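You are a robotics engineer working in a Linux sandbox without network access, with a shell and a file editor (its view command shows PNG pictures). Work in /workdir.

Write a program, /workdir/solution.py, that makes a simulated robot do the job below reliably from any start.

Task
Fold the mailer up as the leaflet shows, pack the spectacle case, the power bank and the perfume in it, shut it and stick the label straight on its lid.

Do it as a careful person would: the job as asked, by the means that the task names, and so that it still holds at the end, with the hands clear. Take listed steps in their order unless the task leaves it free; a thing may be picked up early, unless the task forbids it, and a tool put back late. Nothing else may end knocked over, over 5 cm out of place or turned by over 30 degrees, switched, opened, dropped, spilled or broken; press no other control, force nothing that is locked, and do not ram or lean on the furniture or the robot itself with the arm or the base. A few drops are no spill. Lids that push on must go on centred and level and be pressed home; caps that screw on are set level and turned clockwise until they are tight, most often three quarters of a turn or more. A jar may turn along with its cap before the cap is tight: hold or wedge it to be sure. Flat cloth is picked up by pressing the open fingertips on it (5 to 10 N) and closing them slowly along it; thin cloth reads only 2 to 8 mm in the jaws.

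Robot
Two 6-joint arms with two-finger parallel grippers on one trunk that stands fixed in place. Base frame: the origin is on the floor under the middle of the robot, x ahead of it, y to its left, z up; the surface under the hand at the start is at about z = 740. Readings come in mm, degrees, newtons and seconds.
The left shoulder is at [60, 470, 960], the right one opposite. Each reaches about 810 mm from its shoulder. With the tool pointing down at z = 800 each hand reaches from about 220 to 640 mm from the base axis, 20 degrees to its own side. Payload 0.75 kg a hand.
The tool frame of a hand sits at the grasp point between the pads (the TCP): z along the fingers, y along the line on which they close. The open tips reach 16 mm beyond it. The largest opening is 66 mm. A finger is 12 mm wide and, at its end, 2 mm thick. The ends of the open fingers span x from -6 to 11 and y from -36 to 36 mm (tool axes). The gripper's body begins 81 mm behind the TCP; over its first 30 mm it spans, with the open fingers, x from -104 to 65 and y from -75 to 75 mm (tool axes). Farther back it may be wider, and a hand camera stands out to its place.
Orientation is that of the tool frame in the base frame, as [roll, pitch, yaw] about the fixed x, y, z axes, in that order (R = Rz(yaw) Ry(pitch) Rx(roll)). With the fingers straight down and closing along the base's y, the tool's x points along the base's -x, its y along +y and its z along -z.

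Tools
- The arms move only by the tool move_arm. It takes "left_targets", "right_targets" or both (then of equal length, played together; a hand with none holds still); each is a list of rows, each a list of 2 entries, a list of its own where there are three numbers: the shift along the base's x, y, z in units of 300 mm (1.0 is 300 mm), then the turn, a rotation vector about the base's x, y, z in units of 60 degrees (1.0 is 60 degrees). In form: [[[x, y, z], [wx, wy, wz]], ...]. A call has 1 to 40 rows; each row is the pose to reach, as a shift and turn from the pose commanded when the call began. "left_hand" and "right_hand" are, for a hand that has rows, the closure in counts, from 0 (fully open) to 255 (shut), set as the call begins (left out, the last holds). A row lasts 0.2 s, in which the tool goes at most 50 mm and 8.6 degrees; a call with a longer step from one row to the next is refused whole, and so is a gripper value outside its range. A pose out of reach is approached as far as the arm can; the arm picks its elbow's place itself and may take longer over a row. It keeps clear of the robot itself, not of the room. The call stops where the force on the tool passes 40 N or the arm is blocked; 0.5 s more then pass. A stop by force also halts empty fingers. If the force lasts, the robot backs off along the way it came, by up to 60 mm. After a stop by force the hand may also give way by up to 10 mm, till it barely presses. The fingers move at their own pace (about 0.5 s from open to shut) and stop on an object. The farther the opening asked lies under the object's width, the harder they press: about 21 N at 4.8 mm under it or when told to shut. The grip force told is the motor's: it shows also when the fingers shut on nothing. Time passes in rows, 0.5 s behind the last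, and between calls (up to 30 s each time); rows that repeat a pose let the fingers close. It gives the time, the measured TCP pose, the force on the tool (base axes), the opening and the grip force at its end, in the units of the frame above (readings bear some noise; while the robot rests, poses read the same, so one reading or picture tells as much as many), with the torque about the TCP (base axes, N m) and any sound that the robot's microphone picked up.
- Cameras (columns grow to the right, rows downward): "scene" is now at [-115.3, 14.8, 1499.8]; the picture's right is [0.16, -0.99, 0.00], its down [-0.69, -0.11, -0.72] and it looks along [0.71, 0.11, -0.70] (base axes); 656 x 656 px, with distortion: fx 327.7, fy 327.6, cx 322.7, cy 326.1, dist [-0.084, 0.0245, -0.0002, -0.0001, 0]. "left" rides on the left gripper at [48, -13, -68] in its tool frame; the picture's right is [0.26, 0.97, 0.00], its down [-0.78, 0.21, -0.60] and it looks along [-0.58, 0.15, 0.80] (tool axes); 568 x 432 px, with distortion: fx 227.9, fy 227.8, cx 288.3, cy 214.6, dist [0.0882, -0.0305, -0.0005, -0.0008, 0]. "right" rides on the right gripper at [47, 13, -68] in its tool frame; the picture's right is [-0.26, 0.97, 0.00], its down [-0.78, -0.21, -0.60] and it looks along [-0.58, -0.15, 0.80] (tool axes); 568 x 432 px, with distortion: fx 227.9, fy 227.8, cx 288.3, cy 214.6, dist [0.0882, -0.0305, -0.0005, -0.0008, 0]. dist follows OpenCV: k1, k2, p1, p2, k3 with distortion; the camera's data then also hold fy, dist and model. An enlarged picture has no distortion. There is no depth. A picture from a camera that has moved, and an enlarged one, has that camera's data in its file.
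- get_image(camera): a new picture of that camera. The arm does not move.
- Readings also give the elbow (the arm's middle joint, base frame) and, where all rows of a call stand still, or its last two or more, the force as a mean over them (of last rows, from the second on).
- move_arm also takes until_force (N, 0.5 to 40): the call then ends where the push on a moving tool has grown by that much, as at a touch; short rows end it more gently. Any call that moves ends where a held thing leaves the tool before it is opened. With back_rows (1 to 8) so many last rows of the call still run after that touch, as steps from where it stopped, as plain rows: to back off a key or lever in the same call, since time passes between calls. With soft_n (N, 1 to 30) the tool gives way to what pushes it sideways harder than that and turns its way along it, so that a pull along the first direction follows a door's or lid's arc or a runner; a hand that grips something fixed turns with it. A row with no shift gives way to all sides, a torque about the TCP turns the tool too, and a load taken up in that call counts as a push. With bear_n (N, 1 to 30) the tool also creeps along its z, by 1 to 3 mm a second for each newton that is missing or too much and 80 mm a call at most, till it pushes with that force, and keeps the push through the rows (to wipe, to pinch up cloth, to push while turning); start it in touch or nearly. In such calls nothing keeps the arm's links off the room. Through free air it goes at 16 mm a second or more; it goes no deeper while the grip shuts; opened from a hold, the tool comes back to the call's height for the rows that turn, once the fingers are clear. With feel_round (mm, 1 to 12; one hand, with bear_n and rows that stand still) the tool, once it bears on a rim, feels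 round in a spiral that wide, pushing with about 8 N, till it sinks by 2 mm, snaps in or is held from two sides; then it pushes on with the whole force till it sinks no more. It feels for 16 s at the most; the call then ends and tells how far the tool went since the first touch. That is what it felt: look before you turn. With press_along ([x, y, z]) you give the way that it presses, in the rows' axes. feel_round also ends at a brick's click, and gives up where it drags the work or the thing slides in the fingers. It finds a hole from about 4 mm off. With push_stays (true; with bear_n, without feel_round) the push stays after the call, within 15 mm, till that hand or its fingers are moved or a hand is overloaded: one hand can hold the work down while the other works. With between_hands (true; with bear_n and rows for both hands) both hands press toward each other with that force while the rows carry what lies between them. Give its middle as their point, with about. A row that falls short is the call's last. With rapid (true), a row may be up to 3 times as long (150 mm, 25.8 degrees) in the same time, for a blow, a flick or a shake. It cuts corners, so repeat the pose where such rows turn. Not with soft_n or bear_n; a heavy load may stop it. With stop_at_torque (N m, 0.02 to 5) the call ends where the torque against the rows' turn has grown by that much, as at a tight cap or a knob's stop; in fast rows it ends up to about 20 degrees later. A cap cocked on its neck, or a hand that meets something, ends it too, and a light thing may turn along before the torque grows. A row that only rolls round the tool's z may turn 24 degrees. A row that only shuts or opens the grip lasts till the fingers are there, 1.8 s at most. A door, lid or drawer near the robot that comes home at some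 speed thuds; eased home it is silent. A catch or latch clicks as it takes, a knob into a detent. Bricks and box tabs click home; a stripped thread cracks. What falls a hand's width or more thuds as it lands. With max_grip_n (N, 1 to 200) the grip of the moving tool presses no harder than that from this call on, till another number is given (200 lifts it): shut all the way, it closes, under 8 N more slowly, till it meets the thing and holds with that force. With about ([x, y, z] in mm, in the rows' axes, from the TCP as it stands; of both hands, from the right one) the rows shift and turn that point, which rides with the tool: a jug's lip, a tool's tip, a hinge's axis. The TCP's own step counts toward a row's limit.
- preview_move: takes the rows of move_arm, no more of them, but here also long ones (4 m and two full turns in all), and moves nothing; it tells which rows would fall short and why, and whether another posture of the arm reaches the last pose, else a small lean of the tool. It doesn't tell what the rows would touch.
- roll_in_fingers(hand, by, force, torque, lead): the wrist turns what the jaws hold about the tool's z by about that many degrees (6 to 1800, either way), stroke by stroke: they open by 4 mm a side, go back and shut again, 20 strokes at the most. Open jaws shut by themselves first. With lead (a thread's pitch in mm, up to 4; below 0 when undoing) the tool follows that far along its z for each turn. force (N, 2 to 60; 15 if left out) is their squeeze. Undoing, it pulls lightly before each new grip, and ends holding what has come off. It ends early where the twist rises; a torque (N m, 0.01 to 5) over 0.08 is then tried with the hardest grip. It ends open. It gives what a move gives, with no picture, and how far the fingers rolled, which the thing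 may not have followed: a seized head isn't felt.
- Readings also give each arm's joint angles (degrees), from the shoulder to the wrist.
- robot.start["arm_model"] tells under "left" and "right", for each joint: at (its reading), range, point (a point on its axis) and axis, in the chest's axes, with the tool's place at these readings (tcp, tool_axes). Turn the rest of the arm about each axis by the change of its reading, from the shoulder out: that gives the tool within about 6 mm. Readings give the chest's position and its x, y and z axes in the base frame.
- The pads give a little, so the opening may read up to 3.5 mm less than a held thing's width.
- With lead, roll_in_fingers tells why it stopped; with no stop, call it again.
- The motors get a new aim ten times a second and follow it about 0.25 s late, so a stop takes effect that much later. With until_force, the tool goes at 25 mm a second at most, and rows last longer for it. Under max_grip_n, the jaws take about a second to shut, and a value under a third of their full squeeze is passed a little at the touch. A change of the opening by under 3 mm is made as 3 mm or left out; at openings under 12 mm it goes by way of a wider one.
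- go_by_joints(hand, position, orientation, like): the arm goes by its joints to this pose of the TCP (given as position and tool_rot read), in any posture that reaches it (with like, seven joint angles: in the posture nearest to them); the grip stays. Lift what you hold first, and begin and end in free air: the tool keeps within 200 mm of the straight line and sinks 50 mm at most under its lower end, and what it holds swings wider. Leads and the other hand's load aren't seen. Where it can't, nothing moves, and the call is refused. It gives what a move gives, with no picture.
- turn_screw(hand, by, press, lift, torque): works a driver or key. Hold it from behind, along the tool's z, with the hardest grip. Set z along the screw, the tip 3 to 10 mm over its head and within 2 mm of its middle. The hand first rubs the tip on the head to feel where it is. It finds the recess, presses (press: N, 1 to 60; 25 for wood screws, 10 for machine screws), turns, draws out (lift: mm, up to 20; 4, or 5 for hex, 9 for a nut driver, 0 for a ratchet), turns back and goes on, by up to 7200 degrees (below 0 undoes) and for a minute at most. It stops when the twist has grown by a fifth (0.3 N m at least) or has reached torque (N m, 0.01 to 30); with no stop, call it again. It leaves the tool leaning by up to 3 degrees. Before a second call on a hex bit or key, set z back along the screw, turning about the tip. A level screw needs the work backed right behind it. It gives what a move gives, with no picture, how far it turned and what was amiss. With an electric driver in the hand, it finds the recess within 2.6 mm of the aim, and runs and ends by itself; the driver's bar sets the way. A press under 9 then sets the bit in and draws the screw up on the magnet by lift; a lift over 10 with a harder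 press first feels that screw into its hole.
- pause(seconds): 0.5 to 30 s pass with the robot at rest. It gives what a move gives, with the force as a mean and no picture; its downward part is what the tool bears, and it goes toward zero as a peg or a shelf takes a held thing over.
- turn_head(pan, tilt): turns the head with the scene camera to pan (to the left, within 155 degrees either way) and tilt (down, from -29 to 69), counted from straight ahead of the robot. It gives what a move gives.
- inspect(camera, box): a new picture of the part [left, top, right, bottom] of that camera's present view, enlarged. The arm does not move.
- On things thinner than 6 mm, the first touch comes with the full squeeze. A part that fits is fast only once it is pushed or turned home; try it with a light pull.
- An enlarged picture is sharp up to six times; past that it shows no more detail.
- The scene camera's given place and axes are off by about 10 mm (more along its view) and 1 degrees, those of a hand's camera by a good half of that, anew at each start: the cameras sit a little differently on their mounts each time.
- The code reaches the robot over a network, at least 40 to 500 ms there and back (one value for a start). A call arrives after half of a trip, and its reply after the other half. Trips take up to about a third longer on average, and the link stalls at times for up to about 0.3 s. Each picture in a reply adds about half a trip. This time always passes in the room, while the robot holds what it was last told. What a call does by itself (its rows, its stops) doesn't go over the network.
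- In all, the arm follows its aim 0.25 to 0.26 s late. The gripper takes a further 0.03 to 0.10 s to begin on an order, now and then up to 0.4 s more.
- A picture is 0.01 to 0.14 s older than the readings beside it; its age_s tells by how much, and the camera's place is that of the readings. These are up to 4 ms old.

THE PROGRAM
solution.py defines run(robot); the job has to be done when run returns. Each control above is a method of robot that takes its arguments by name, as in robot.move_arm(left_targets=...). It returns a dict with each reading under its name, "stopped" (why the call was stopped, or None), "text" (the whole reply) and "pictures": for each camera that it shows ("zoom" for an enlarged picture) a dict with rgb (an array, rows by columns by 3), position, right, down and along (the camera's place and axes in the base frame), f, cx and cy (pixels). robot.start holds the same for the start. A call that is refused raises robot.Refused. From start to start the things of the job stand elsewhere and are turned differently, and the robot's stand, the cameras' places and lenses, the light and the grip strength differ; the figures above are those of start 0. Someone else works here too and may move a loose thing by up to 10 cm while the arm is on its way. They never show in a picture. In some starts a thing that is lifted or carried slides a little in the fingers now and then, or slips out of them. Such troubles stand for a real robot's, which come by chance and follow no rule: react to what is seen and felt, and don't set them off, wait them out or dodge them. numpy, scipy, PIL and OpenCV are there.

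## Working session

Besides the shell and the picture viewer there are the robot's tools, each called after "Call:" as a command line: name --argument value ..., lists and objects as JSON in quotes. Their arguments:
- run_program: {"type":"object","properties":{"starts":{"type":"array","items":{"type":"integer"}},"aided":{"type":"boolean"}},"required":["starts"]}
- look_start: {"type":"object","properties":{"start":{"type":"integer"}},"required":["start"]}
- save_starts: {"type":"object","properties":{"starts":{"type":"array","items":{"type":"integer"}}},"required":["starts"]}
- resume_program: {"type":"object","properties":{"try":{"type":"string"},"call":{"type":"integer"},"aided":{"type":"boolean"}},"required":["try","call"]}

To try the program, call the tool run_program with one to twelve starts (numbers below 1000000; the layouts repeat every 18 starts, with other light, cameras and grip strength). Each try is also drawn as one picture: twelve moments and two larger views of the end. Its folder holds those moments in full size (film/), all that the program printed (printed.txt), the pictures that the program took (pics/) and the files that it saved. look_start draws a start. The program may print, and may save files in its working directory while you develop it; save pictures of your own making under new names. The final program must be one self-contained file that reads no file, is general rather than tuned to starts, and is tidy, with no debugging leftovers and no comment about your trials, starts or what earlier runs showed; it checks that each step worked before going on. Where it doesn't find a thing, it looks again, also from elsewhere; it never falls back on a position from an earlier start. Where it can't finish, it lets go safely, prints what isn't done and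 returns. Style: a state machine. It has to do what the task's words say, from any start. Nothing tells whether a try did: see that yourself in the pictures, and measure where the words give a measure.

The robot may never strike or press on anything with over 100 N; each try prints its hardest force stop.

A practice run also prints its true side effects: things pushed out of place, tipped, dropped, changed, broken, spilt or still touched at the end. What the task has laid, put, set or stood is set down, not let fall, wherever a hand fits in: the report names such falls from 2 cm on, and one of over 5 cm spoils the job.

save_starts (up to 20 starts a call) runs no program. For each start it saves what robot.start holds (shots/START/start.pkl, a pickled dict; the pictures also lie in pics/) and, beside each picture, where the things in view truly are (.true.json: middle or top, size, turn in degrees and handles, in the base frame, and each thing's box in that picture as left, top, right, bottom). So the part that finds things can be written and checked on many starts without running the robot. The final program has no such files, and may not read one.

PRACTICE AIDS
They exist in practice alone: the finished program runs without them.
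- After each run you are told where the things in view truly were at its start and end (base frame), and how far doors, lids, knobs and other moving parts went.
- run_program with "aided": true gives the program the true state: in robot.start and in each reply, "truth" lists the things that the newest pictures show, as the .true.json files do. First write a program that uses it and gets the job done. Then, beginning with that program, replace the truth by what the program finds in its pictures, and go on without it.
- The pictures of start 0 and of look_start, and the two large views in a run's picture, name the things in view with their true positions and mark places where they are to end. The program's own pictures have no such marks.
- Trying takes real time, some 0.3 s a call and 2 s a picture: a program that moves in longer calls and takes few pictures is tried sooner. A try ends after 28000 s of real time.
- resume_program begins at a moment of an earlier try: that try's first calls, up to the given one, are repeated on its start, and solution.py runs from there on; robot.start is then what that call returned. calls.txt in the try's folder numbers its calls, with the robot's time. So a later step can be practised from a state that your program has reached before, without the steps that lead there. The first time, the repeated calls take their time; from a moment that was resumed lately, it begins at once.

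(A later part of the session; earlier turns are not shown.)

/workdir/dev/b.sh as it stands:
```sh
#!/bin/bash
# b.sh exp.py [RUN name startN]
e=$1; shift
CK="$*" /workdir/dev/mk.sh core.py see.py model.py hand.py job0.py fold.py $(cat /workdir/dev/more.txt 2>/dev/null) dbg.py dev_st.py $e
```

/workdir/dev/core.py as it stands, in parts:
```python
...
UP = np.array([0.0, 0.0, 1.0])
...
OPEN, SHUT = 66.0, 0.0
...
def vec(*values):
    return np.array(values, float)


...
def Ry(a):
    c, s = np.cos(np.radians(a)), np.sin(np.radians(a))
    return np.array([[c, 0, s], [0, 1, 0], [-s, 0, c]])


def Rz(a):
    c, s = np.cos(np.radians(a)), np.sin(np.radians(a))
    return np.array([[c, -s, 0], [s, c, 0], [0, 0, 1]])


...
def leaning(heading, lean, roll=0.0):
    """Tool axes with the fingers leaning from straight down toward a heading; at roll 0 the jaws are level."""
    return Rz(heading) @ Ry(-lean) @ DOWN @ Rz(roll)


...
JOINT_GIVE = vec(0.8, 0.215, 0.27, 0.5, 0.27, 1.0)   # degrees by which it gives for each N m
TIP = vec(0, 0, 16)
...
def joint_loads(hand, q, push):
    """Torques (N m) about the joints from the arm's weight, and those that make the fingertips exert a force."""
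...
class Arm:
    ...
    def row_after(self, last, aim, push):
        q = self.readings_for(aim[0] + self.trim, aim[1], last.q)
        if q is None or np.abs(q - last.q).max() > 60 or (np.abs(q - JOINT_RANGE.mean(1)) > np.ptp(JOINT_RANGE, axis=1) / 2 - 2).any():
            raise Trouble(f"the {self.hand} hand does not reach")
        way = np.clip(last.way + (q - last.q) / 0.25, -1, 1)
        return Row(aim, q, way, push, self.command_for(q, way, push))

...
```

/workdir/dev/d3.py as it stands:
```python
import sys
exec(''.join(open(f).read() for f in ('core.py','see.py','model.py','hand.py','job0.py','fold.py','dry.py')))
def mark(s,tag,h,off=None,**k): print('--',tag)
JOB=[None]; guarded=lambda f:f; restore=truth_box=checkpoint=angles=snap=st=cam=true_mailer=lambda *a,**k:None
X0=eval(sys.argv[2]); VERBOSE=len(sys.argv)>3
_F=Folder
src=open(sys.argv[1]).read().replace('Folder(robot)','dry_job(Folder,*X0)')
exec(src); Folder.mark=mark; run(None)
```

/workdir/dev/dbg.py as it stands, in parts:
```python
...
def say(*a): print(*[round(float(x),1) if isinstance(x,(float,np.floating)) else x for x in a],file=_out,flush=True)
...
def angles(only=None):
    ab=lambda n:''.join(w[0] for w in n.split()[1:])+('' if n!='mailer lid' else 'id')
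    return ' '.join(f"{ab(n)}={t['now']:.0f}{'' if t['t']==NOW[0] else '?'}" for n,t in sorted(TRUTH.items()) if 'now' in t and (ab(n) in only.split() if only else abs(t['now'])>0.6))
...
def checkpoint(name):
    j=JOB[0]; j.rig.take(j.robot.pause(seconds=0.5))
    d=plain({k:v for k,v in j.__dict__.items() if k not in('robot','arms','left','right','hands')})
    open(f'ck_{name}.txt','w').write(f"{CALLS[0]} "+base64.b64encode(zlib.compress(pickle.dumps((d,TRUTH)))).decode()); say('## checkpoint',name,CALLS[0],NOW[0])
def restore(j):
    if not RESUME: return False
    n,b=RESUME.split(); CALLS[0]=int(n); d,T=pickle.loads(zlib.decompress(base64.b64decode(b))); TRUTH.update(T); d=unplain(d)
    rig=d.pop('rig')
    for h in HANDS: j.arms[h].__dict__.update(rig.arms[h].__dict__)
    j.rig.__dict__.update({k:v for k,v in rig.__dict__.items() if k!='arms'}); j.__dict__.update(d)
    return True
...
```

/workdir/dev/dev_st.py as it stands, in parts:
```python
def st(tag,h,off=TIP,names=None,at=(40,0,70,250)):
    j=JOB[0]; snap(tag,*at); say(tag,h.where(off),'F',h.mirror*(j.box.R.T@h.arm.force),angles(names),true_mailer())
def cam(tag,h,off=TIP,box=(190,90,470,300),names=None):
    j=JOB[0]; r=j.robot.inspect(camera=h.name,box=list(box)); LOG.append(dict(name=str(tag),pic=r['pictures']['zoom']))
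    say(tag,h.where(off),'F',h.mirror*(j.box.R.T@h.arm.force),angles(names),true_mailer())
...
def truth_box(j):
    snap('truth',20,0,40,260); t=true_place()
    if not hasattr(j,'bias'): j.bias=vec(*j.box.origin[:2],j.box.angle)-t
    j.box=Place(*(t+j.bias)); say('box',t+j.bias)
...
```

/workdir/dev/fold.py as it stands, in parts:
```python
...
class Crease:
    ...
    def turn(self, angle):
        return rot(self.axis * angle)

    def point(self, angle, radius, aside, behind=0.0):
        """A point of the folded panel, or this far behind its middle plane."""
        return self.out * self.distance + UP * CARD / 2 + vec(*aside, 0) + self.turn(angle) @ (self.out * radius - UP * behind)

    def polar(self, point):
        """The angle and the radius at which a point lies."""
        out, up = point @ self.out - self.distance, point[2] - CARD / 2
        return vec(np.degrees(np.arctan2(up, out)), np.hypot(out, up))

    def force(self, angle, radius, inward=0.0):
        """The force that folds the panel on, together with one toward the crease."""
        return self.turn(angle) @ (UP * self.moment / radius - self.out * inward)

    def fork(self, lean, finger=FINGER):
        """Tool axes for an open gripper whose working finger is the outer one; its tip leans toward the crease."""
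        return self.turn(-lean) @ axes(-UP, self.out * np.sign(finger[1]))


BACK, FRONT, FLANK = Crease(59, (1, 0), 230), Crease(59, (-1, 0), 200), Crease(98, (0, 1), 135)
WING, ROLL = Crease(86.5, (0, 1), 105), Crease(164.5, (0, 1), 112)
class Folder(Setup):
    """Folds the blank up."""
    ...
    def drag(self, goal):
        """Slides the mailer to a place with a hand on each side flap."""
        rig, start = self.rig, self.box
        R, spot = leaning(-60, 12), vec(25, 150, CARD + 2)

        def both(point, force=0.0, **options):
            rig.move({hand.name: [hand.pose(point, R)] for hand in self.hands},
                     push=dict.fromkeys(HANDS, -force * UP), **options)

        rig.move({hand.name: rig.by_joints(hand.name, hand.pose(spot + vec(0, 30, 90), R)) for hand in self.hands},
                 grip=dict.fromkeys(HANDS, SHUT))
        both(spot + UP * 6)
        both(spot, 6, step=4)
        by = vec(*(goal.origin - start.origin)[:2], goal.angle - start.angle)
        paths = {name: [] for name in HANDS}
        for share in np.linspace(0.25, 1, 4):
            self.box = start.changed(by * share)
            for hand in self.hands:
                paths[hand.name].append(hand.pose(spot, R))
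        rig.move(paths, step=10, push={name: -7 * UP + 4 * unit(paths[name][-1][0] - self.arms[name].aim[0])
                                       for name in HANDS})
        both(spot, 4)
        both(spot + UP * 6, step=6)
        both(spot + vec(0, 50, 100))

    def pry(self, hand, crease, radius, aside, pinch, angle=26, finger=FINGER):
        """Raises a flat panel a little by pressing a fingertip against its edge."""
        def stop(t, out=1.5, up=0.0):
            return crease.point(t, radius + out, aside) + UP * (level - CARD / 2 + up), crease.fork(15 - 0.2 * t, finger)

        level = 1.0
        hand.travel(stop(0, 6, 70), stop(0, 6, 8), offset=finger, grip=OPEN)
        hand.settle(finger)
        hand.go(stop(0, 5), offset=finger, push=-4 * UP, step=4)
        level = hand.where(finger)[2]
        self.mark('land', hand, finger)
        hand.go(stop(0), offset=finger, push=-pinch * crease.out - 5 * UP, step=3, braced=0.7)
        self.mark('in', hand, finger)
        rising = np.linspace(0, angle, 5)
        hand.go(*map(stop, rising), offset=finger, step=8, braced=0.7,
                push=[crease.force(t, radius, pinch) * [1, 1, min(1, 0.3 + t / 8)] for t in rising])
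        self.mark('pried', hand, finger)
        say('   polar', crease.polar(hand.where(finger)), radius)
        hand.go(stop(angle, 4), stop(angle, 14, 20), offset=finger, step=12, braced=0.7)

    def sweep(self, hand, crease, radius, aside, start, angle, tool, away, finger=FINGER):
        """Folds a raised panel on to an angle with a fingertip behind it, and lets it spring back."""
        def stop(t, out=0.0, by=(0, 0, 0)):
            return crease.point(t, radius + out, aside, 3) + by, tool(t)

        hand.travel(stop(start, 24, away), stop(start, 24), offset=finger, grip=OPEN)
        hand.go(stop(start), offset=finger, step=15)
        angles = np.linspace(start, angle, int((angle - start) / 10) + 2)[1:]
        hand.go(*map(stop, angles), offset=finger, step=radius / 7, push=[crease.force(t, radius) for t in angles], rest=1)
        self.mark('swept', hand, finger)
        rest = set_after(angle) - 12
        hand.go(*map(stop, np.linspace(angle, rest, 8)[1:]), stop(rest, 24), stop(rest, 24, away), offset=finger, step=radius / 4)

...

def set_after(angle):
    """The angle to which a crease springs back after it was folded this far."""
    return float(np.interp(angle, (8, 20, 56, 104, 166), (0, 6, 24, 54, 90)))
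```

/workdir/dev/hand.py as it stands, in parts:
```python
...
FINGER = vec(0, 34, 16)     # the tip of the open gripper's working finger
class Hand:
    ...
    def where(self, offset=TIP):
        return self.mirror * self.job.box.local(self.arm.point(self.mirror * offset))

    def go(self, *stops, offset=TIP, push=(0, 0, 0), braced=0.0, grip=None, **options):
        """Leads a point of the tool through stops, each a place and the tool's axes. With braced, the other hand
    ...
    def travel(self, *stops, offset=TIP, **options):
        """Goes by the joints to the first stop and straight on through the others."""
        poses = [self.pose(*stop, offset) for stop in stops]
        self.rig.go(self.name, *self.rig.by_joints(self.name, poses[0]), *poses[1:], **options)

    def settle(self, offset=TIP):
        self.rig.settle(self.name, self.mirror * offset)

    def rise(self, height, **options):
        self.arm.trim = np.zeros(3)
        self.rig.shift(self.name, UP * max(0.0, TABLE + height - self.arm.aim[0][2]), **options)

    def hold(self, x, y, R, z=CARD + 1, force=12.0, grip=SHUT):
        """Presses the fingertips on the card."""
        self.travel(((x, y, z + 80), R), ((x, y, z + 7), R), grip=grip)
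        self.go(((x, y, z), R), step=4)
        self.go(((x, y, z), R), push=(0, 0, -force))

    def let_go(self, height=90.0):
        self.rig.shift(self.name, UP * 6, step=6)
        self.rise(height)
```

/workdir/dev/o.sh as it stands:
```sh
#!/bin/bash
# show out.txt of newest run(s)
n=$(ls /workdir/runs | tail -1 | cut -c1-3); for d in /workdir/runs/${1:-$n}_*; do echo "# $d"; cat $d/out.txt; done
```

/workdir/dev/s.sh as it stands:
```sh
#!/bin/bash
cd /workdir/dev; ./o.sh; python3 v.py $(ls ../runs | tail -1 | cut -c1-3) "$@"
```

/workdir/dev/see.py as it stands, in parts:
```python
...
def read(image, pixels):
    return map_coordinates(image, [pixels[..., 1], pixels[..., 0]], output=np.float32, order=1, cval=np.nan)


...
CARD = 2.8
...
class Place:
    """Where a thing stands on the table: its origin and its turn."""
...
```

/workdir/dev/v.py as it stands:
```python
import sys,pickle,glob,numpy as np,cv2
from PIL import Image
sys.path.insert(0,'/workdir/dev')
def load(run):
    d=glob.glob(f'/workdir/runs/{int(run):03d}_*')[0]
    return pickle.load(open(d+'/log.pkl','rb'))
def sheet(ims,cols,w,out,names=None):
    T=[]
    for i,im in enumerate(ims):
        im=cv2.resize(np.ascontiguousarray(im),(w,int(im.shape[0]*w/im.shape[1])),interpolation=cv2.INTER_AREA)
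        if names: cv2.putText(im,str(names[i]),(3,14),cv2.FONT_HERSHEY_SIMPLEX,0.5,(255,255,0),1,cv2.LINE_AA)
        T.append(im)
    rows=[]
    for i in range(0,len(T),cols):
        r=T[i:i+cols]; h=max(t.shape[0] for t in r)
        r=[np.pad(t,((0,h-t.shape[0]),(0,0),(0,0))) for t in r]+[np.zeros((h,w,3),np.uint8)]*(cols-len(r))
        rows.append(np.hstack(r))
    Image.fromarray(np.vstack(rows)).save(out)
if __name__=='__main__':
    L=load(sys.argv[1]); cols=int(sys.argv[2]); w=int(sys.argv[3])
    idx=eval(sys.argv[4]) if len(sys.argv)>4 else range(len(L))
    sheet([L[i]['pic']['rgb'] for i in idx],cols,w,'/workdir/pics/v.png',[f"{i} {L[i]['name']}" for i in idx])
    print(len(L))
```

View /workdir/pics/v.png

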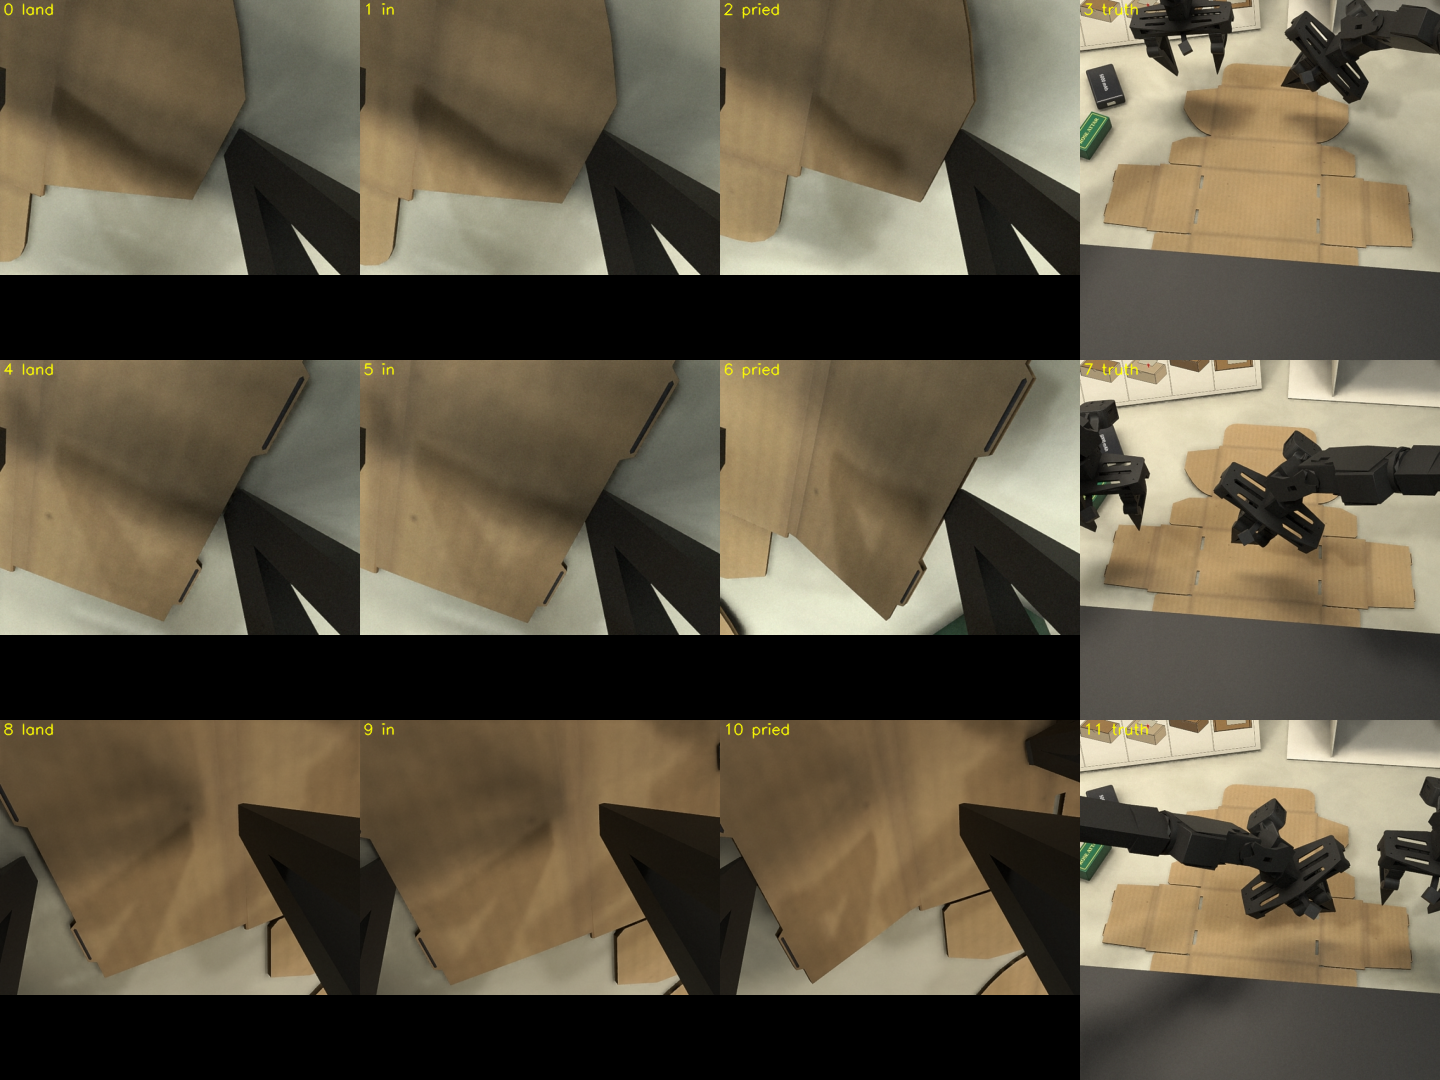

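```bash
cd /workdir/dev
cat > e18.py <<'E'
Folder.mark=lambda j,tag,h,off=TIP,**k: st(tag,h,off)
def wing_stop(t,out=0.0,by=(0,0,0)):
    y=np.interp(t,(0,5,15,30,45),(133,128,118,108,104))
    return BACK.point(t,128+out,(0,y),np.interp(t,(0,30),(0,3)))+by,leaning(np.interp(t,(10,40,90,150),(-90,-100,-110,-90)),np.interp(t,(0,40,110,169),(28,42,45,30)),90)
@guarded
def run(robot):
    j=JOB[0]=Folder(robot); rig=j.rig; restore(j); L,R=j.hands
    R.go(((0,190,150),leaning(-75,20,-90))); L.go(((0,100,150),leaning(-75,20,-90)))
    L.travel(wing_stop(0,0,(0,18,70)),wing_stop(0,0,(0,18,8)),grip=SHUT)
    R.hold(-30,0,leaning(-90,35,180),force=18)
    L.settle(); L.go(wing_stop(0,0,(0,12,0)),push=-1.5*UP,step=4); cam('land',L)
    L.go(wing_stop(0),push=(0,-2,-1),step=4); cam('in',L)
    for a,b in ((0,15),(15,45),(45,97)):
        T=np.linspace(a,b,5)[1:]
        L.go(*map(wing_stop,T),step=15,push=[BACK.force(t,128)+vec(0,-1.5*(t<40),0) for t in T]); st(b,L)
    L.go(*map(wing_stop,(80,60,40)),wing_stop(38,0,(0,60,20)),step=30); st('back',L)
    R.let_go(); truth_box(j); checkpoint('c')
E
python3 d3.py e18.py 310,10,0 v| grep -v '^--' | grep -v items; ./b.sh e18.py 026 b start8
```

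```text
run:8 r n=8 [   0. -190.  150.] [ 43.   2. 122.  16.  40.  48.] 
run:8 l n=9 [  0. 100. 150.] [ 51.  10. 110.  12.  42.  59.] 
resume 026_start8 call 108Traceback (most recent call last):
  File "/workdir/dev/d3.py", line 8, in <module>
    exec(src); Folder.mark=mark; run(None)
                                 ~~~^^^^^^
  File "<string>", line 9, in run
  File "<string>", line 639, in travel
  File "<string>", line 310, in go
  File "<string>", line 906, in dry_move
  File "<string>", line 275, in move
  File "<string>", line 903, in dry_rows
  File "<string>", line 264, in rows_for
  File "<string>", line 185, in row_after
Trouble: the left hand does not reach
```

```bash
cd /workdir/dev; sed -i 's/(28,42,45,30)),90)/(28,42,45,30)),-90)/' e18.py; python3 d3.py e18.py 310,10,0 v| grep -v '^--' | grep -v items; ./b.sh e18.py 026 b start8
```

```text
run:8 r n=8 [   0. -190.  150.] [ 43.   2. 122.  16.  40.  48.] 
run:8 l n=9 [  0. 100. 150.] [ 51.  10. 110.  12.  42.  59.] 
run:9 l n=11 [187. 151.   9.] [25. 45. 85. 38. 44. -1.] 
hold:650 r n=14 [-30.   0.  11.] [ 58.  38. 103.  66.  19.  88.] 
hold:651 r n=2 [-30.   0.   4.] [ 58.  39. 103.  68.  19.  86.] 
hold:652 r n=6 [-30.   0.   4.] [ 58.  39. 103.  68.  19.  86.] 
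run:11 l n=3 [187. 145.   1.] [26. 46. 84. 38. 43. -1.] 
run:12 l n=3 [187. 133.   1.] [27. 47. 82. 37. 43.  1.] 
run:15 l n=4 [183. 118.  33.] [27. 44. 83. 43. 46. -3.] 
run:15 l n=8 [152. 104.  90.] [ 26.  38.  86.  52.  55. -15.] 
run:15 l n=8 [ 46. 104. 129.] [ 32.  23. 107.  57.  54. -23.] 
run:16 l n=9 [162. 166.  98.] [ 19.  34.  92.  50.  58. -19.] 
let_go:655 r n=6 [-30.   0.  10.] [ 58.  38. 103.  66.  19.  88.] 
let_go:656 r n=2 [-30.  -0.  77.] [ 58.  29. 103.  47.  24. 109.] 
resume 026_start8 call 108
```

Call:
resume_program --try "026_start8" --call 108 --aided true

```text
start 8: the program ran to its end; ended at 225 s after 25 calls; force stops 0; side effects: none; picture: runs/027_start8/film.png
truly, at the start (base frame, mm): mailer middle [331.0, 29.0, 741.0], turned -85.0 degrees; spectacle case middle [365.0, 404.0, 753.0], turned -94.0 degrees; mailer inside top [335.0, 29.0, 743.0], turned -85.0 degrees; power bank middle [522.0, 293.0, 750.0], turned -154.0 degrees; perfume middle [411.0, 292.0, 753.0], turned -17.0 degrees; label middle [397.0, -391.0, 815.0], turned -86.0 degrees; mailer left inner wall middle [315.0, 227.0, 741.0], turned to 0.0 degrees (shut 90.0, open 0.0); mailer right front ear middle [251.0, -99.0, 741.0], turned to -0.0 degrees (shut 90.0, open 0.0); mailer right outer wall middle [341.0, -101.0, 741.0], turned to -0.0 degrees (shut 90.0, open 0.0); mailer left wall top middle [318.0, 193.0, 741.0], turned to 0.0 degrees (shut 90.0, open 0.0); mailer front wall middle [241.0, 21.0, 741.0], turned to 0.0 degrees (shut 90.0, open 0.0); mailer left back ear middle [410.0, 156.0, 741.0], turned to 0.0 degrees (shut 90.0, open 0.0); mailer right wall top middle [343.0, -136.0, 741.0], turned to 0.0 degrees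 (shut 90.0, open 0.0); mailer left lid wing middle [501.0, 153.0, 741.0], turned to 0.0 degrees (shut 90.0, open 0.0); mailer right inner wall middle [346.0, -170.0, 741.0], turned to 0.0 degrees (shut 90.0, open 0.0); mailer left outer wall middle [320.0, 158.0, 741.0], turned to -0.0 degrees (shut 90.0, open 0.0)
truly, at the end (base frame, mm): mailer middle [312.0, 11.0, 741.0], turned -92.0 degrees; spectacle case middle [365.0, 404.0, 753.0], turned -94.0 degrees; mailer inside top [316.0, 11.0, 743.0], turned -92.0 degrees; power bank middle [522.0, 293.0, 750.0], turned -154.0 degrees; perfume middle [411.0, 292.0, 753.0], turned -17.0 degrees; label middle [397.0, -391.0, 815.0], turned -86.0 degrees; mailer front wall middle [222.0, 14.0, 742.0], turned to 0.0 degrees (shut 90.0, open 0.0); mailer left lid wing middle [496.0, 112.0, 753.0], turned to 29.2 degrees (shut 90.0, open 0.0); mailer left back ear middle [405.0, 129.0, 742.0], turned to 0.0 degrees (shut 90.0, open 0.0); mailer right outer wall middle [308.0, -119.0, 742.0], turned to 0.0 degrees (shut 90.0, open 0.0); mailer right front ear middle [219.0, -107.0, 742.0], turned to 0.0 degrees (shut 90.0, open 0.0); mailer back wall middle [403.0, 8.0, 742.0], turned to 0.0 degrees (shut 90.0, open 0.0); mailer left front ear middle [227.0, 135.0, 742.0], turned to 0.0 degrees (shut 90.0, open 0.0); mailer left outer wall middle [317.0, 141.0, 742.0], turned to 0.1 degrees (shut 90.0, open 0.0); mailer right wall top middle [307.0, -154.0, 742.0], turned to 0.0 degrees (shut 90.0, open 0.0); mailer right back ear middle [397.0, -113.0, 742.0], turned to 0.0 degrees (shut 90.0, open 0.0)
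truly, parts that move: mailer left inner wall turns from 90 (shut) to 0 (open) degrees: 0 at the start, 0 to 12.8 on the way, 0.1 at the end; mailer right front ear turns from 90 (shut) to 0 (open) degrees: -0 at the start, -0 to -0 on the way, 0 at the end; mailer right outer wall turns from 90 (shut) to 0 (open) degrees: -0 at the start, -0 to 0.1 on the way, 0 at the end; mailer left wall top turns from 90 (shut) to 0 (open) degrees: 0 at the start, -0.1 to 13.4 on the way, -0.1 at the end; mailer front wall turns from 90 (shut) to 0 (open) degrees: 0 at the start, 0 to 0 on the way, 0 at the end; mailer left back ear turns from 90 (shut) to 0 (open) degrees: 0 at the start, 0 to 0 on the way, 0 at the end; mailer right wall top turns from 90 (shut) to 0 (open) degrees: 0 at the start, 0 to 13.5 on the way, 0 at the end; mailer left lid wing turns from 90 (shut) to 0 (open) degrees: 0 at the start, 0 to 41.7 on the way, 29.2 at the end
```

```bash
cd /workdir/dev; ./s.sh 4 360
```

```text
# /workdir/runs/027_start8
land [186.6 144.6   2.9] F [-4.   2.3  2.9] llw=9 [312.  13.  -1.]
in [190.5 138.5   2.7] F [-6.5  7.1  4. ] llw=9 [312.  12.  -2.]
15 [189.3 123.4  33.8] F [ 4.6  1.2 -1.4] llw=42 lid=3 [313.  12.  -2.]
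45 [147.2  98.7  90.5] F [ 4.  -2.3 -2.7] llw=29 [313.  12.  -2.]
97 [ 41.1  99.8 126.7] F [ 4.4 -2.4 -1.6] llw=29? [313.  12.  -2.]
back [159.8 164.7  97.6] F [ 2.8 -1.6 -2.7] llw=29 [313.  12.  -2.]
box [315.1  13.1  -1.4]
## checkpoint c 133 225.2
real 46 robot 225.2 calls 133
7
```

View /workdir/pics/v.png

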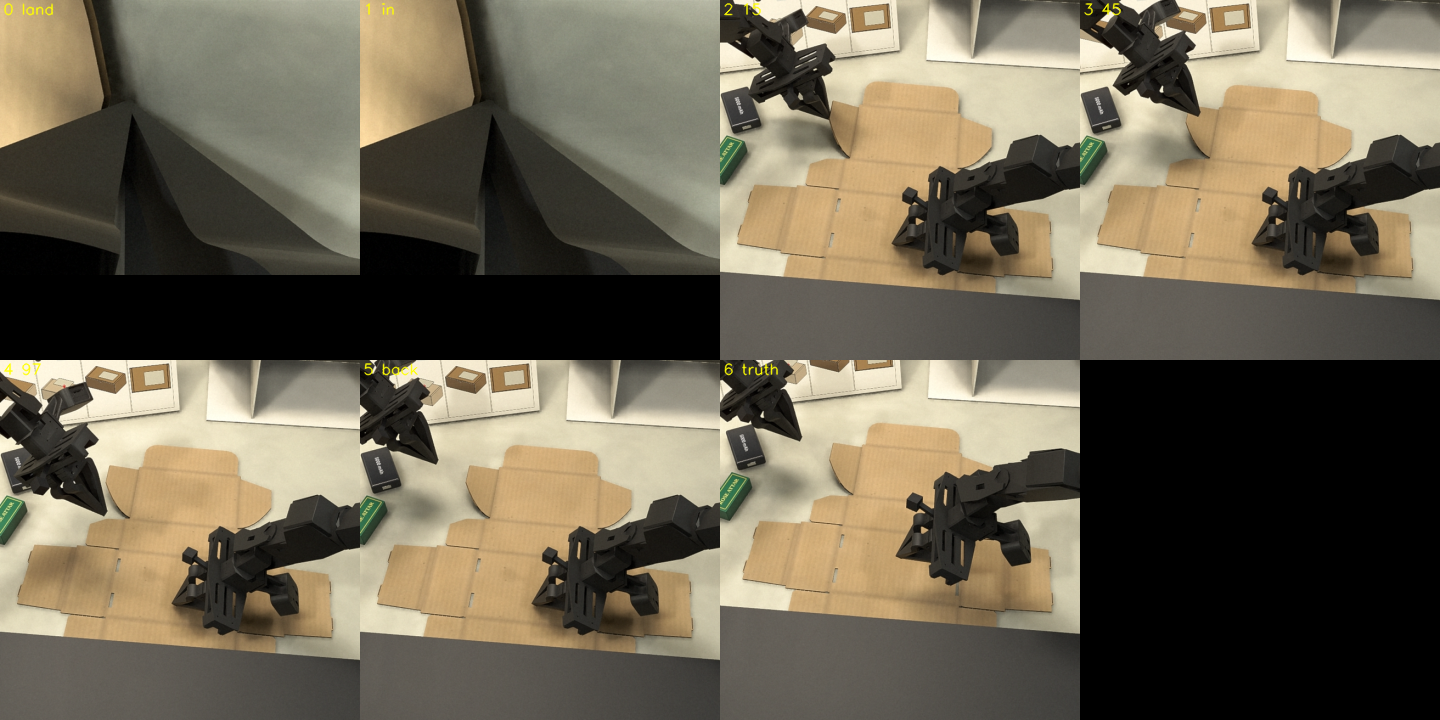

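```bash
cd /workdir/dev; python3 - <<'E'
s=open('fold.py').read()
a=s.index("    def pry("); b=s.index("    def sweep(")
s=s[:a]+'''    def pry(self, hand, crease, radius, aside, pinch, angle, gap=SHUT, lean=0.0, side=1):
        """Raises a flat panel by pressing a fingertip against its edge."""
        def stop(t, out=0.5, up=0.0):
            return crease.point(t, radius + out, aside) + UP * (level - CARD / 2 + up), crease.fork(lean * (1 - t / 75), side)

        level, finger = 1.0, vec(0, side * (gap / 2 if gap else -2), 16)
        hand.travel(stop(0, 5, 70), stop(0, 5, 8), offset=finger, grip=gap)
        hand.settle(finger)
        hand.go(stop(0, 4), offset=finger, push=-4 * UP, step=4)
        level = hand.where(finger)[2]
        hand.go(stop(0), offset=finger, push=-pinch * crease.out - 5 * UP, step=3, braced=0.7)
        self.mark('in', hand, finger)
        rising = np.linspace(0, angle, int(angle / 6) + 1)
        hand.go(*map(stop, rising), offset=finger, step=8, braced=0.7,
                push=[crease.force(t, radius, pinch) * [1, 1, min(1, 0.3 + t / 8)] for t in rising])
        self.mark('pried', hand, finger)
        say('   polar', crease.polar(hand.where(finger)), radius)
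        hand.go(stop(angle, 3), stop(angle - 15, 14, 5), stop(angle - 15, 14, 30), offset=finger, step=12, braced=0.7)

'''+s[b:]
s=s.replace("def fork(self, lean, finger=FINGER):","def fork(self, lean, side=1):").replace("self.out * np.sign(finger[1])","self.out * side")
open('fold.py','w').write(s)
E
cat > e19.py <<'E'
Folder.mark=lambda j,tag,h,off=TIP,**k: st(tag,h,off)
def wing_stop(t,y=None,by=(0,0,0)):
    w=np.interp(t,(0,30,60),(8,10,0))
    return BACK.point(t,125,(0,y or np.interp(t,(0,30,60),(103,100,95))),-w+2)+by,leaning(np.interp(t,(10,40,90,150),(-90,-100,-110,-90)),np.interp(t,(0,40,110,169),(35,45,45,30)),-90)
@guarded
def run(robot):
    j=JOB[0]=Folder(robot); rig=j.rig; restore(j); L,R=j.hands
    R.go(((0,190,150),leaning(-75,20,-90))); L.go(((60,180,150),leaning(-75,20,-90)))
    L.hold(0,-105,leaning(-75,40,-90),force=22)
    j.pry(R,ROLL,61.5,(0,0),8,70,20,15); R.rise(100); L.let_go(); truth_box(j); say(angles())
    L.hold(180,20,leaning(-70,40,-90),force=15)
    j.pry(R,WING,53.5,(185,0),9,55); R.rise(100); L.let_go(); truth_box(j); say(angles())
    L.go(((150,150,120),leaning(-90,35,-90)));R.go(((0,150,150),leaning(-75,20,-90)))
    L.travel(wing_stop(0,150,(0,0,70)),wing_stop(0,150,(0,0,0)),grip=SHUT)
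    R.hold(-30,0,leaning(-90,35,180),force=18)
    L.settle(); L.go(wing_stop(0,125,(0,0,-3)),wing_stop(0),step=8,push=(0,-1,0)); st('in',L)
    for a,b in ((0,15),(15,45),(45,97)):
        T=np.linspace(a,b,5)[1:]
        L.go(*map(wing_stop,T),step=15,push=[BACK.force(t,128)+vec(0,-1,0) for t in T]); st(b,L)
    L.go(*map(wing_stop,(80,60,40)),wing_stop(38,170),step=30); st('back',L)
    R.let_go(); truth_box(j); checkpoint('d')
E
python3 d3.py e19.py 310,10,0 | grep -v '^--' | grep -v items; ./b.sh e19.py 027 c start8
```

```text
hold:650 l n=11 [   0. -105.   11.] [64. 47. 85. 43. 11. 38.]  Q5=11
hold:651 l n=2 [  -0. -105.    4.] [64. 48. 85. 46. 10. 36.]  Q5=10
hold:652 l n=8 [  -0. -105.    4.] [64. 48. 85. 46. 10. 36.]  Q5=10
pry:804 l n=3 [  -0. -105.    4.] [64. 48. 85. 46. 10. 36.]  Q5=10
pry:807 r n=13 [  -0. -176.   59.] [ 50.  22. 110.   1.  47.  50.] other=3
pry:807 l n=13 [  -0. -105.    4.] [64. 48. 85. 46. 10. 36.] other=4 Q5=10
   polar [70. 62.] 61.5
pry:811 r n=8 [  -0. -198.   94.] [ 47.  14. 114.   4.  48.  45.] other=3
pry:811 l n=8 [  -0. -105.    4.] [64. 48. 85. 46. 10. 36.] other=5 Q5=10
let_go:655 l n=8 [   0. -105.   10.] [64. 47. 85. 44. 11. 38.]  Q5=10
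let_go:656 l n=2 [  -0. -105.   78.] [64. 39. 86. 26. 17. 57.] other=8
None
hold:650 l n=8 [180.  20.  11.] [39. 49. 82. 56. 23. 11.] other=25
   polar [55. 54.] 53.5
None
resume 027_start8 call 133
```

Call:
resume_program --try "027_start8" --call 133 --aided true

```text
start 8: the program ran to its end; ended at 323 s after 59 calls; force stops 0; side effects: none; picture: runs/028_start8/film.png
truly, at the start (base frame, mm): mailer middle [331.0, 29.0, 741.0], turned -85.0 degrees; spectacle case middle [365.0, 404.0, 753.0], turned -94.0 degrees; mailer inside top [335.0, 29.0, 743.0], turned -85.0 degrees; power bank middle [522.0, 293.0, 750.0], turned -154.0 degrees; perfume middle [411.0, 292.0, 753.0], turned -17.0 degrees; label middle [397.0, -391.0, 815.0], turned -86.0 degrees; mailer left inner wall middle [315.0, 227.0, 741.0], turned to 0.0 degrees (shut 90.0, open 0.0); mailer right front ear middle [251.0, -99.0, 741.0], turned to -0.0 degrees (shut 90.0, open 0.0); mailer right outer wall middle [341.0, -101.0, 741.0], turned to -0.0 degrees (shut 90.0, open 0.0); mailer left wall top middle [318.0, 193.0, 741.0], turned to 0.0 degrees (shut 90.0, open 0.0); mailer front wall middle [241.0, 21.0, 741.0], turned to 0.0 degrees (shut 90.0, open 0.0); mailer left back ear middle [410.0, 156.0, 741.0], turned to 0.0 degrees (shut 90.0, open 0.0); mailer right wall top middle [343.0, -136.0, 741.0], turned to 0.0 degrees (shut 90.0, open 0.0); mailer left lid wing middle [501.0, 153.0, 741.0], turned to 0.0 degrees (shut 90.0, open 0.0); mailer right inner wall middle [346.0, -170.0, 741.0], turned to 0.0 degrees (shut 90.0, open 0.0); mailer left outer wall middle [320.0, 158.0, 741.0], turned to -0.0 degrees (shut 90.0, open 0.0)
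truly, at the end (base frame, mm): mailer middle [313.0, 13.0, 742.0], turned -95.0 degrees; spectacle case middle [365.0, 404.0, 753.0], turned -94.0 degrees; mailer inside top [317.0, 13.0, 743.0], turned -95.0 degrees; power bank middle [522.0, 293.0, 750.0], turned -154.0 degrees; perfume middle [411.0, 292.0, 753.0], turned -17.0 degrees; label middle [397.0, -391.0, 815.0], turned -86.0 degrees; mailer front wall middle [223.0, 21.0, 742.0], turned to 0.0 degrees (shut 90.0, open 0.0); mailer left lid wing middle [501.0, 105.0, 754.0], turned to 32.1 degrees (shut 90.0, open 0.0); mailer left back ear middle [412.0, 127.0, 742.0], turned to 0.0 degrees (shut 90.0, open 0.0); mailer right outer wall middle [302.0, -116.0, 742.0], turned to 0.0 degrees (shut 90.0, open 0.0); mailer right front ear middle [214.0, -100.0, 742.0], turned to 0.0 degrees (shut 90.0, open 0.0); mailer back wall middle [403.0, 6.0, 742.0], turned to 0.1 degrees (shut 90.0, open 0.0); mailer left inner wall middle [330.0, 212.0, 742.0], turned to 0.1 degrees (shut 90.0, open 0.0); mailer left wall top middle [327.0, 178.0, 742.0], turned to -0.1 degrees (shut 90.0, open 0.0); mailer left front ear middle [234.0, 142.0, 742.0], turned to 0.0 degrees (shut 90.0, open 0.0); mailer left outer wall middle [324.0, 143.0, 742.0], turned to 0.0 degrees (shut 90.0, open 0.0)
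truly, parts that move: mailer left inner wall turns from 90 (shut) to 0 (open) degrees: 0 at the start, 0 to 0.1 on the way, 0.1 at the end; mailer right front ear turns from 90 (shut) to 0 (open) degrees: -0 at the start, -0 to -0 on the way, 0 at the end; mailer right outer wall turns from 90 (shut) to 0 (open) degrees: -0 at the start, -0 to 0.1 on the way, 0 at the end; mailer left wall top turns from 90 (shut) to 0 (open) degrees: 0 at the start, -0.1 to 0 on the way, -0.1 at the end; mailer front wall turns from 90 (shut) to 0 (open) degrees: 0 at the start, 0 to 0 on the way, 0 at the end; mailer left back ear turns from 90 (shut) to 0 (open) degrees: 0 at the start, 0 to 0 on the way, 0 at the end; mailer right wall top turns from 90 (shut) to 0 (open) degrees: 0 at the start, 0 to 0.1 on the way, 0.1 at the end; mailer left lid wing turns from 90 (shut) to 0 (open) degrees: 0 at the start, 0 to 62.7 on the way, 32.1 at the end
```

```bash
cd /workdir/dev; ./s.sh 4 360
```

```text
# /workdir/runs/028_start8
in [ -1.4 226.5   2.8] F [-1.9  9.7  0.7] llw=29? [312.  11.  -2.]
pried [ -4.1 181.8  60.6] F [-2.4  3.5  0.6] llw=29? [312.  11.  -2.]
   polar [73.7 61.7] 61.5
box [315.1  15.1  -1.8]
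llw=29?
in [179.8 137.8   4.2] F [-5.6 12.1  0.7] llw=29 rlw=1 [312.  13.  -2.]
pried [165.7  96.1  46.8] F [-6.3  4.4  0.8] llw=29 rlw=16 [312.  13.  -2.]
   polar [78.  46.4] 53.5
box [314.1  15.1  -1.5]
llw=29 rlw=16
in [186.8 104.3  11.1] F [-3.9  2.7  2.7] llw=54 rlw=16? [313.  14.  -5.]
15 [175.   98.9  38.1] F [ 5.6 -2.5 -5.2] bw=5 llw=63 lid=2 rlw=16? [313.  14.  -5.]
45 [139.3  92.3  92.6] F [ 5.4 -2.4 -2.7] llw=32 rlw=16? [313.  14.  -5.]
97 [ 37.9  91.  124.6] F [ 4.4 -3.  -2. ] llw=32? rlw=16? [313.  14.  -5.]
back [151.6 169.7  80.4] F [ 4.5 -0.7 -2.7] llw=32 rlw=16? [313.  14.  -5.]
box [316.1  15.1  -4.1]
## checkpoint d 192 322.3
real 118 robot 322.3 calls 192
12
```

View /workdir/pics/v.png

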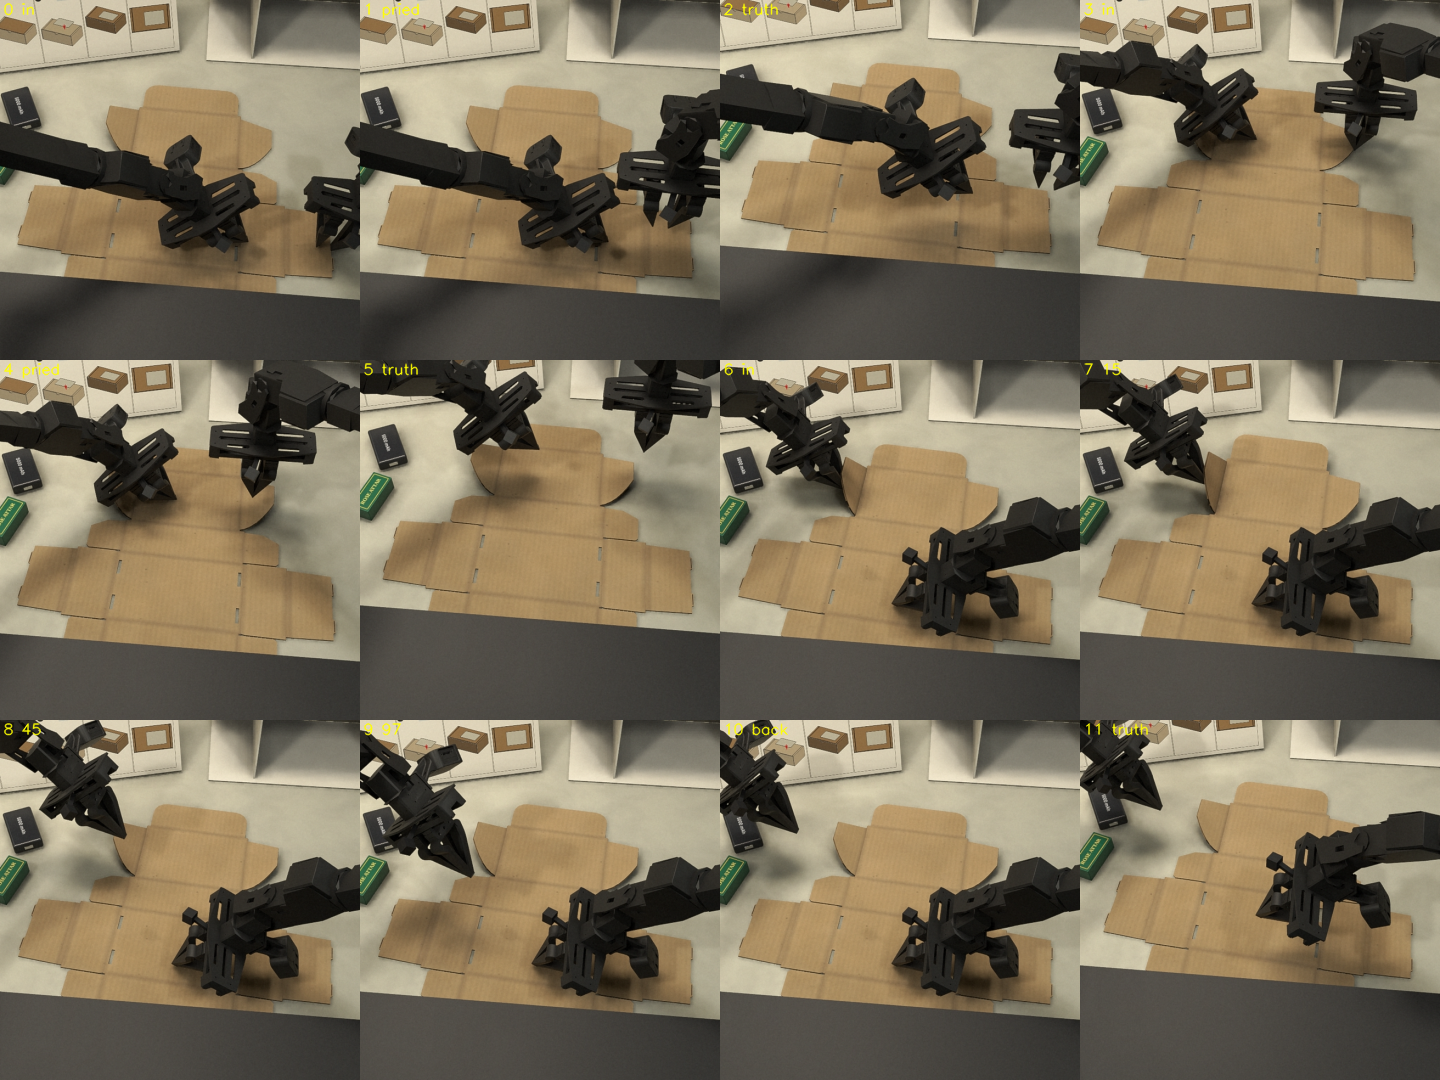

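```bash
cd /workdir/dev
python3 - <<'E'
s=open('core.py').read()
s=s.replace("        way = np.clip(last.way + (q - last.q) / 0.25, -1, 1)\n","        strain = joint_loads(self.hand, q, push - last.push)[1] * JOINT_GIVE\n        way = np.clip(last.way + (q - last.q + strain) / 0.25, -1, 1)\n")
open('core.py','w').write(s)
s=open('fold.py').read()
a=s.index("    def pry("); b=s.index("def set_after(")
s=s[:a]+'''    def pry(self, hand, crease, radius, aside, pinch, angle, slant=0.0, side=1):
        """Raises a flat panel by pressing a fingertip against its edge, whose normal is turned by slant."""
        normal, finger = Rz(slant) @ crease.out, FINGER * [1, side, 1]

        def stop(t, out=1.5, up=0.0):
            point = crease.point(t, radius, aside) + crease.turn(t) @ normal * out
            return point + UP * (level - CARD / 2 + up), Rz(slant) @ crease.fork(15 - 0.2 * t, side)

        def push(t):
            return (crease.force(t, radius) - crease.turn(t) @ normal * pinch) * [1, 1, min(1, 0.3 + t / 8)]

        level = 1.0
        hand.travel(stop(0, 6, 70), stop(0, 6, 8), offset=finger, grip=OPEN)
        hand.settle(finger)
        hand.go(stop(0, 6), offset=finger, push=-4 * UP, step=4)
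        level = hand.where(finger)[2]
        self.mark('land', hand, finger)
        hand.go(stop(0), offset=finger, push=-pinch * normal - 7 * UP, step=3, braced=0.7)
        self.mark('in', hand, finger)
        rising = np.linspace(0, angle, int(angle / 5) + 1)
        hand.go(*map(stop, rising), offset=finger, step=9, braced=0.7, push=[push(t) for t in rising])
        self.mark('pried', hand, finger)
        say('   polar', crease.polar(hand.where(finger)), radius)
        hand.go(stop(angle, 3), stop(angle - 10, 14), offset=finger, step=12, braced=0.7)

    def sweep(self, hand, crease, aside, angles, radius, tool, away, side=1):
        """Folds a raised panel on with a fingertip behind it, and lets it spring back. The fingertip's radius and the
        tool's axes go by the angle."""
        finger = FINGER * [1, side, 1]

        def stop(t, out=0.0, by=(0, 0, 0)):
            return crease.point(t, radius(t) + out, aside, min(3, t / 5)) + by, tool(t)

        start, end = angles
        hand.travel(stop(start, 24, away), stop(start, 24), offset=finger, grip=OPEN)
        hand.settle(finger)
        hand.go(stop(start), offset=finger, step=8)
        self.mark('under', hand, finger)
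        angles = np.linspace(start, end, int((end - start) / 8) + 2)
        hand.go(*map(stop, angles), offset=finger, step=radius(end) / 7, rest=1,
                push=[crease.force(t, radius(t), np.interp(t, (25, 50), (4, 0))) * min(1, 0.5 + t / 16) for t in angles])
        self.mark('swept', hand, finger)
        rest = set_after(end) - 12
        hand.go(*map(stop, np.linspace(end, rest, 8)[1:]), stop(rest, 35), stop(rest, 35, away), offset=finger,
                step=radius(end) / 4)

    def start_back_wall(self):
        self.right.hold(-30, -16, leaning(-60, 35, 180), force=15)
        self.pry(self.left, BACK, 163.6, (0, 110), 9, 33, 20)
        self.mark('pried back', self.left, bw=5)
        self.sweep(self.left, BACK, (0, 110), (1, 97), curve({0: 158, 20: 153, 40: 146, 60: 140}),
                   lambda t: Rz(curve({20: 20, 70: 0})(t)) @ Ry(curve({10: 22, 70: 0})(t)) @ leaning(-90, curve({0: 8, 30: 18})(t)),
                   (0, 0, 10))
        self.right.let_go()
        self.mark('back', self.left, bw=48)


def curve(table):
    """The function that joins the points of a table by straight lines."""
    return lambda x: np.interp(x, list(table), list(table.values()))


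'''+s[b:]
open('fold.py','w').write(s)
E
cat > e20.py <<'E'
Folder.mark=lambda j,tag,h,off=TIP,**k: cam(tag,h,off) if tag in('land','in','under') else st(tag,h,off)
@guarded
def run(robot):
    j=JOB[0]=Folder(robot); rig=j.rig; restore(j); L,R=j.hands
    j.drag(Place(310,0,20)); truth_box(j); checkpoint('a')
    j.start_back_wall(); truth_box(j); checkpoint('b')
E
python3 d3.py e20.py 310,10,0 | grep -v '^--' ; ./b.sh e20.py 025 a start8
```

```text
drag:789 l n=8 [ 25. 150.   5.] [ 57.  25. 121.  -9.  22.  26.] platform=5
drag:791 l n=2 [ 25. 150.   5.] [ 57.  25. 121.  -9.  22.  26.] platform=5
drag:792 l n=2 [ 25. 150.  11.] [ 57.  24. 121.  -9.  23.  25.] platform=5
hold:651 r n=32 [-30.  16.  11.] [ 61.  36. 107.  74.  11.  91.] platform=-3 Q5=11
hold:652 r n=2 [-30.  16.   4.] [ 61.  37. 107.  78.  11.  86.] platform=-3 Q5=11
hold:653 r n=5 [-30.  16.   4.] [ 61.  37. 107.  78.  11.  86.] platform=-3 Q5=11
pry:812 r n=4 [-30.  16.   4.] [ 61.  37. 107.  78.  11.  86.] platform=-3 Q5=11
pry:815 r n=15 [-30.  16.   4.] [ 61.  37. 107.  78.  11.  86.] platform=-3 Q5=11
   polar [ 33. 165.] 163.6
pry:818 r n=7 [-30.  16.   4.] [ 61.  37. 107.  78.  11.  86.] platform=-3 Q5=11
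let_go:656 r n=5 [-30.  16.  10.] [ 61.  36. 107.  75.  11.  90.] platform=-3 Q5=11
let_go:657 r n=2 [-30.  16.  77.] [ 61.  27. 107.  41.  16. 124.] platform=1
resume 025_start8 call 53
```

```bash
cd /workdir/dev; sed -i 's/self.right.hold(-30, -16, leaning(-60, 35, 180), force=15)/self.right.hold(-30, -16, leaning(-85, 35, 180), force=15)/; s/(1, 97)/(1, 90)/; s/vec(25, 150, CARD + 2)/vec(40, 140, CARD + 2)/' fold.py;  python3 d3.py e20.py 310,10,0 | grep -v '^--' ; ./b.sh e20.py 025 a start8
```

```text
   polar [ 33. 165.] 163.6
resume 025_start8 call 53
```

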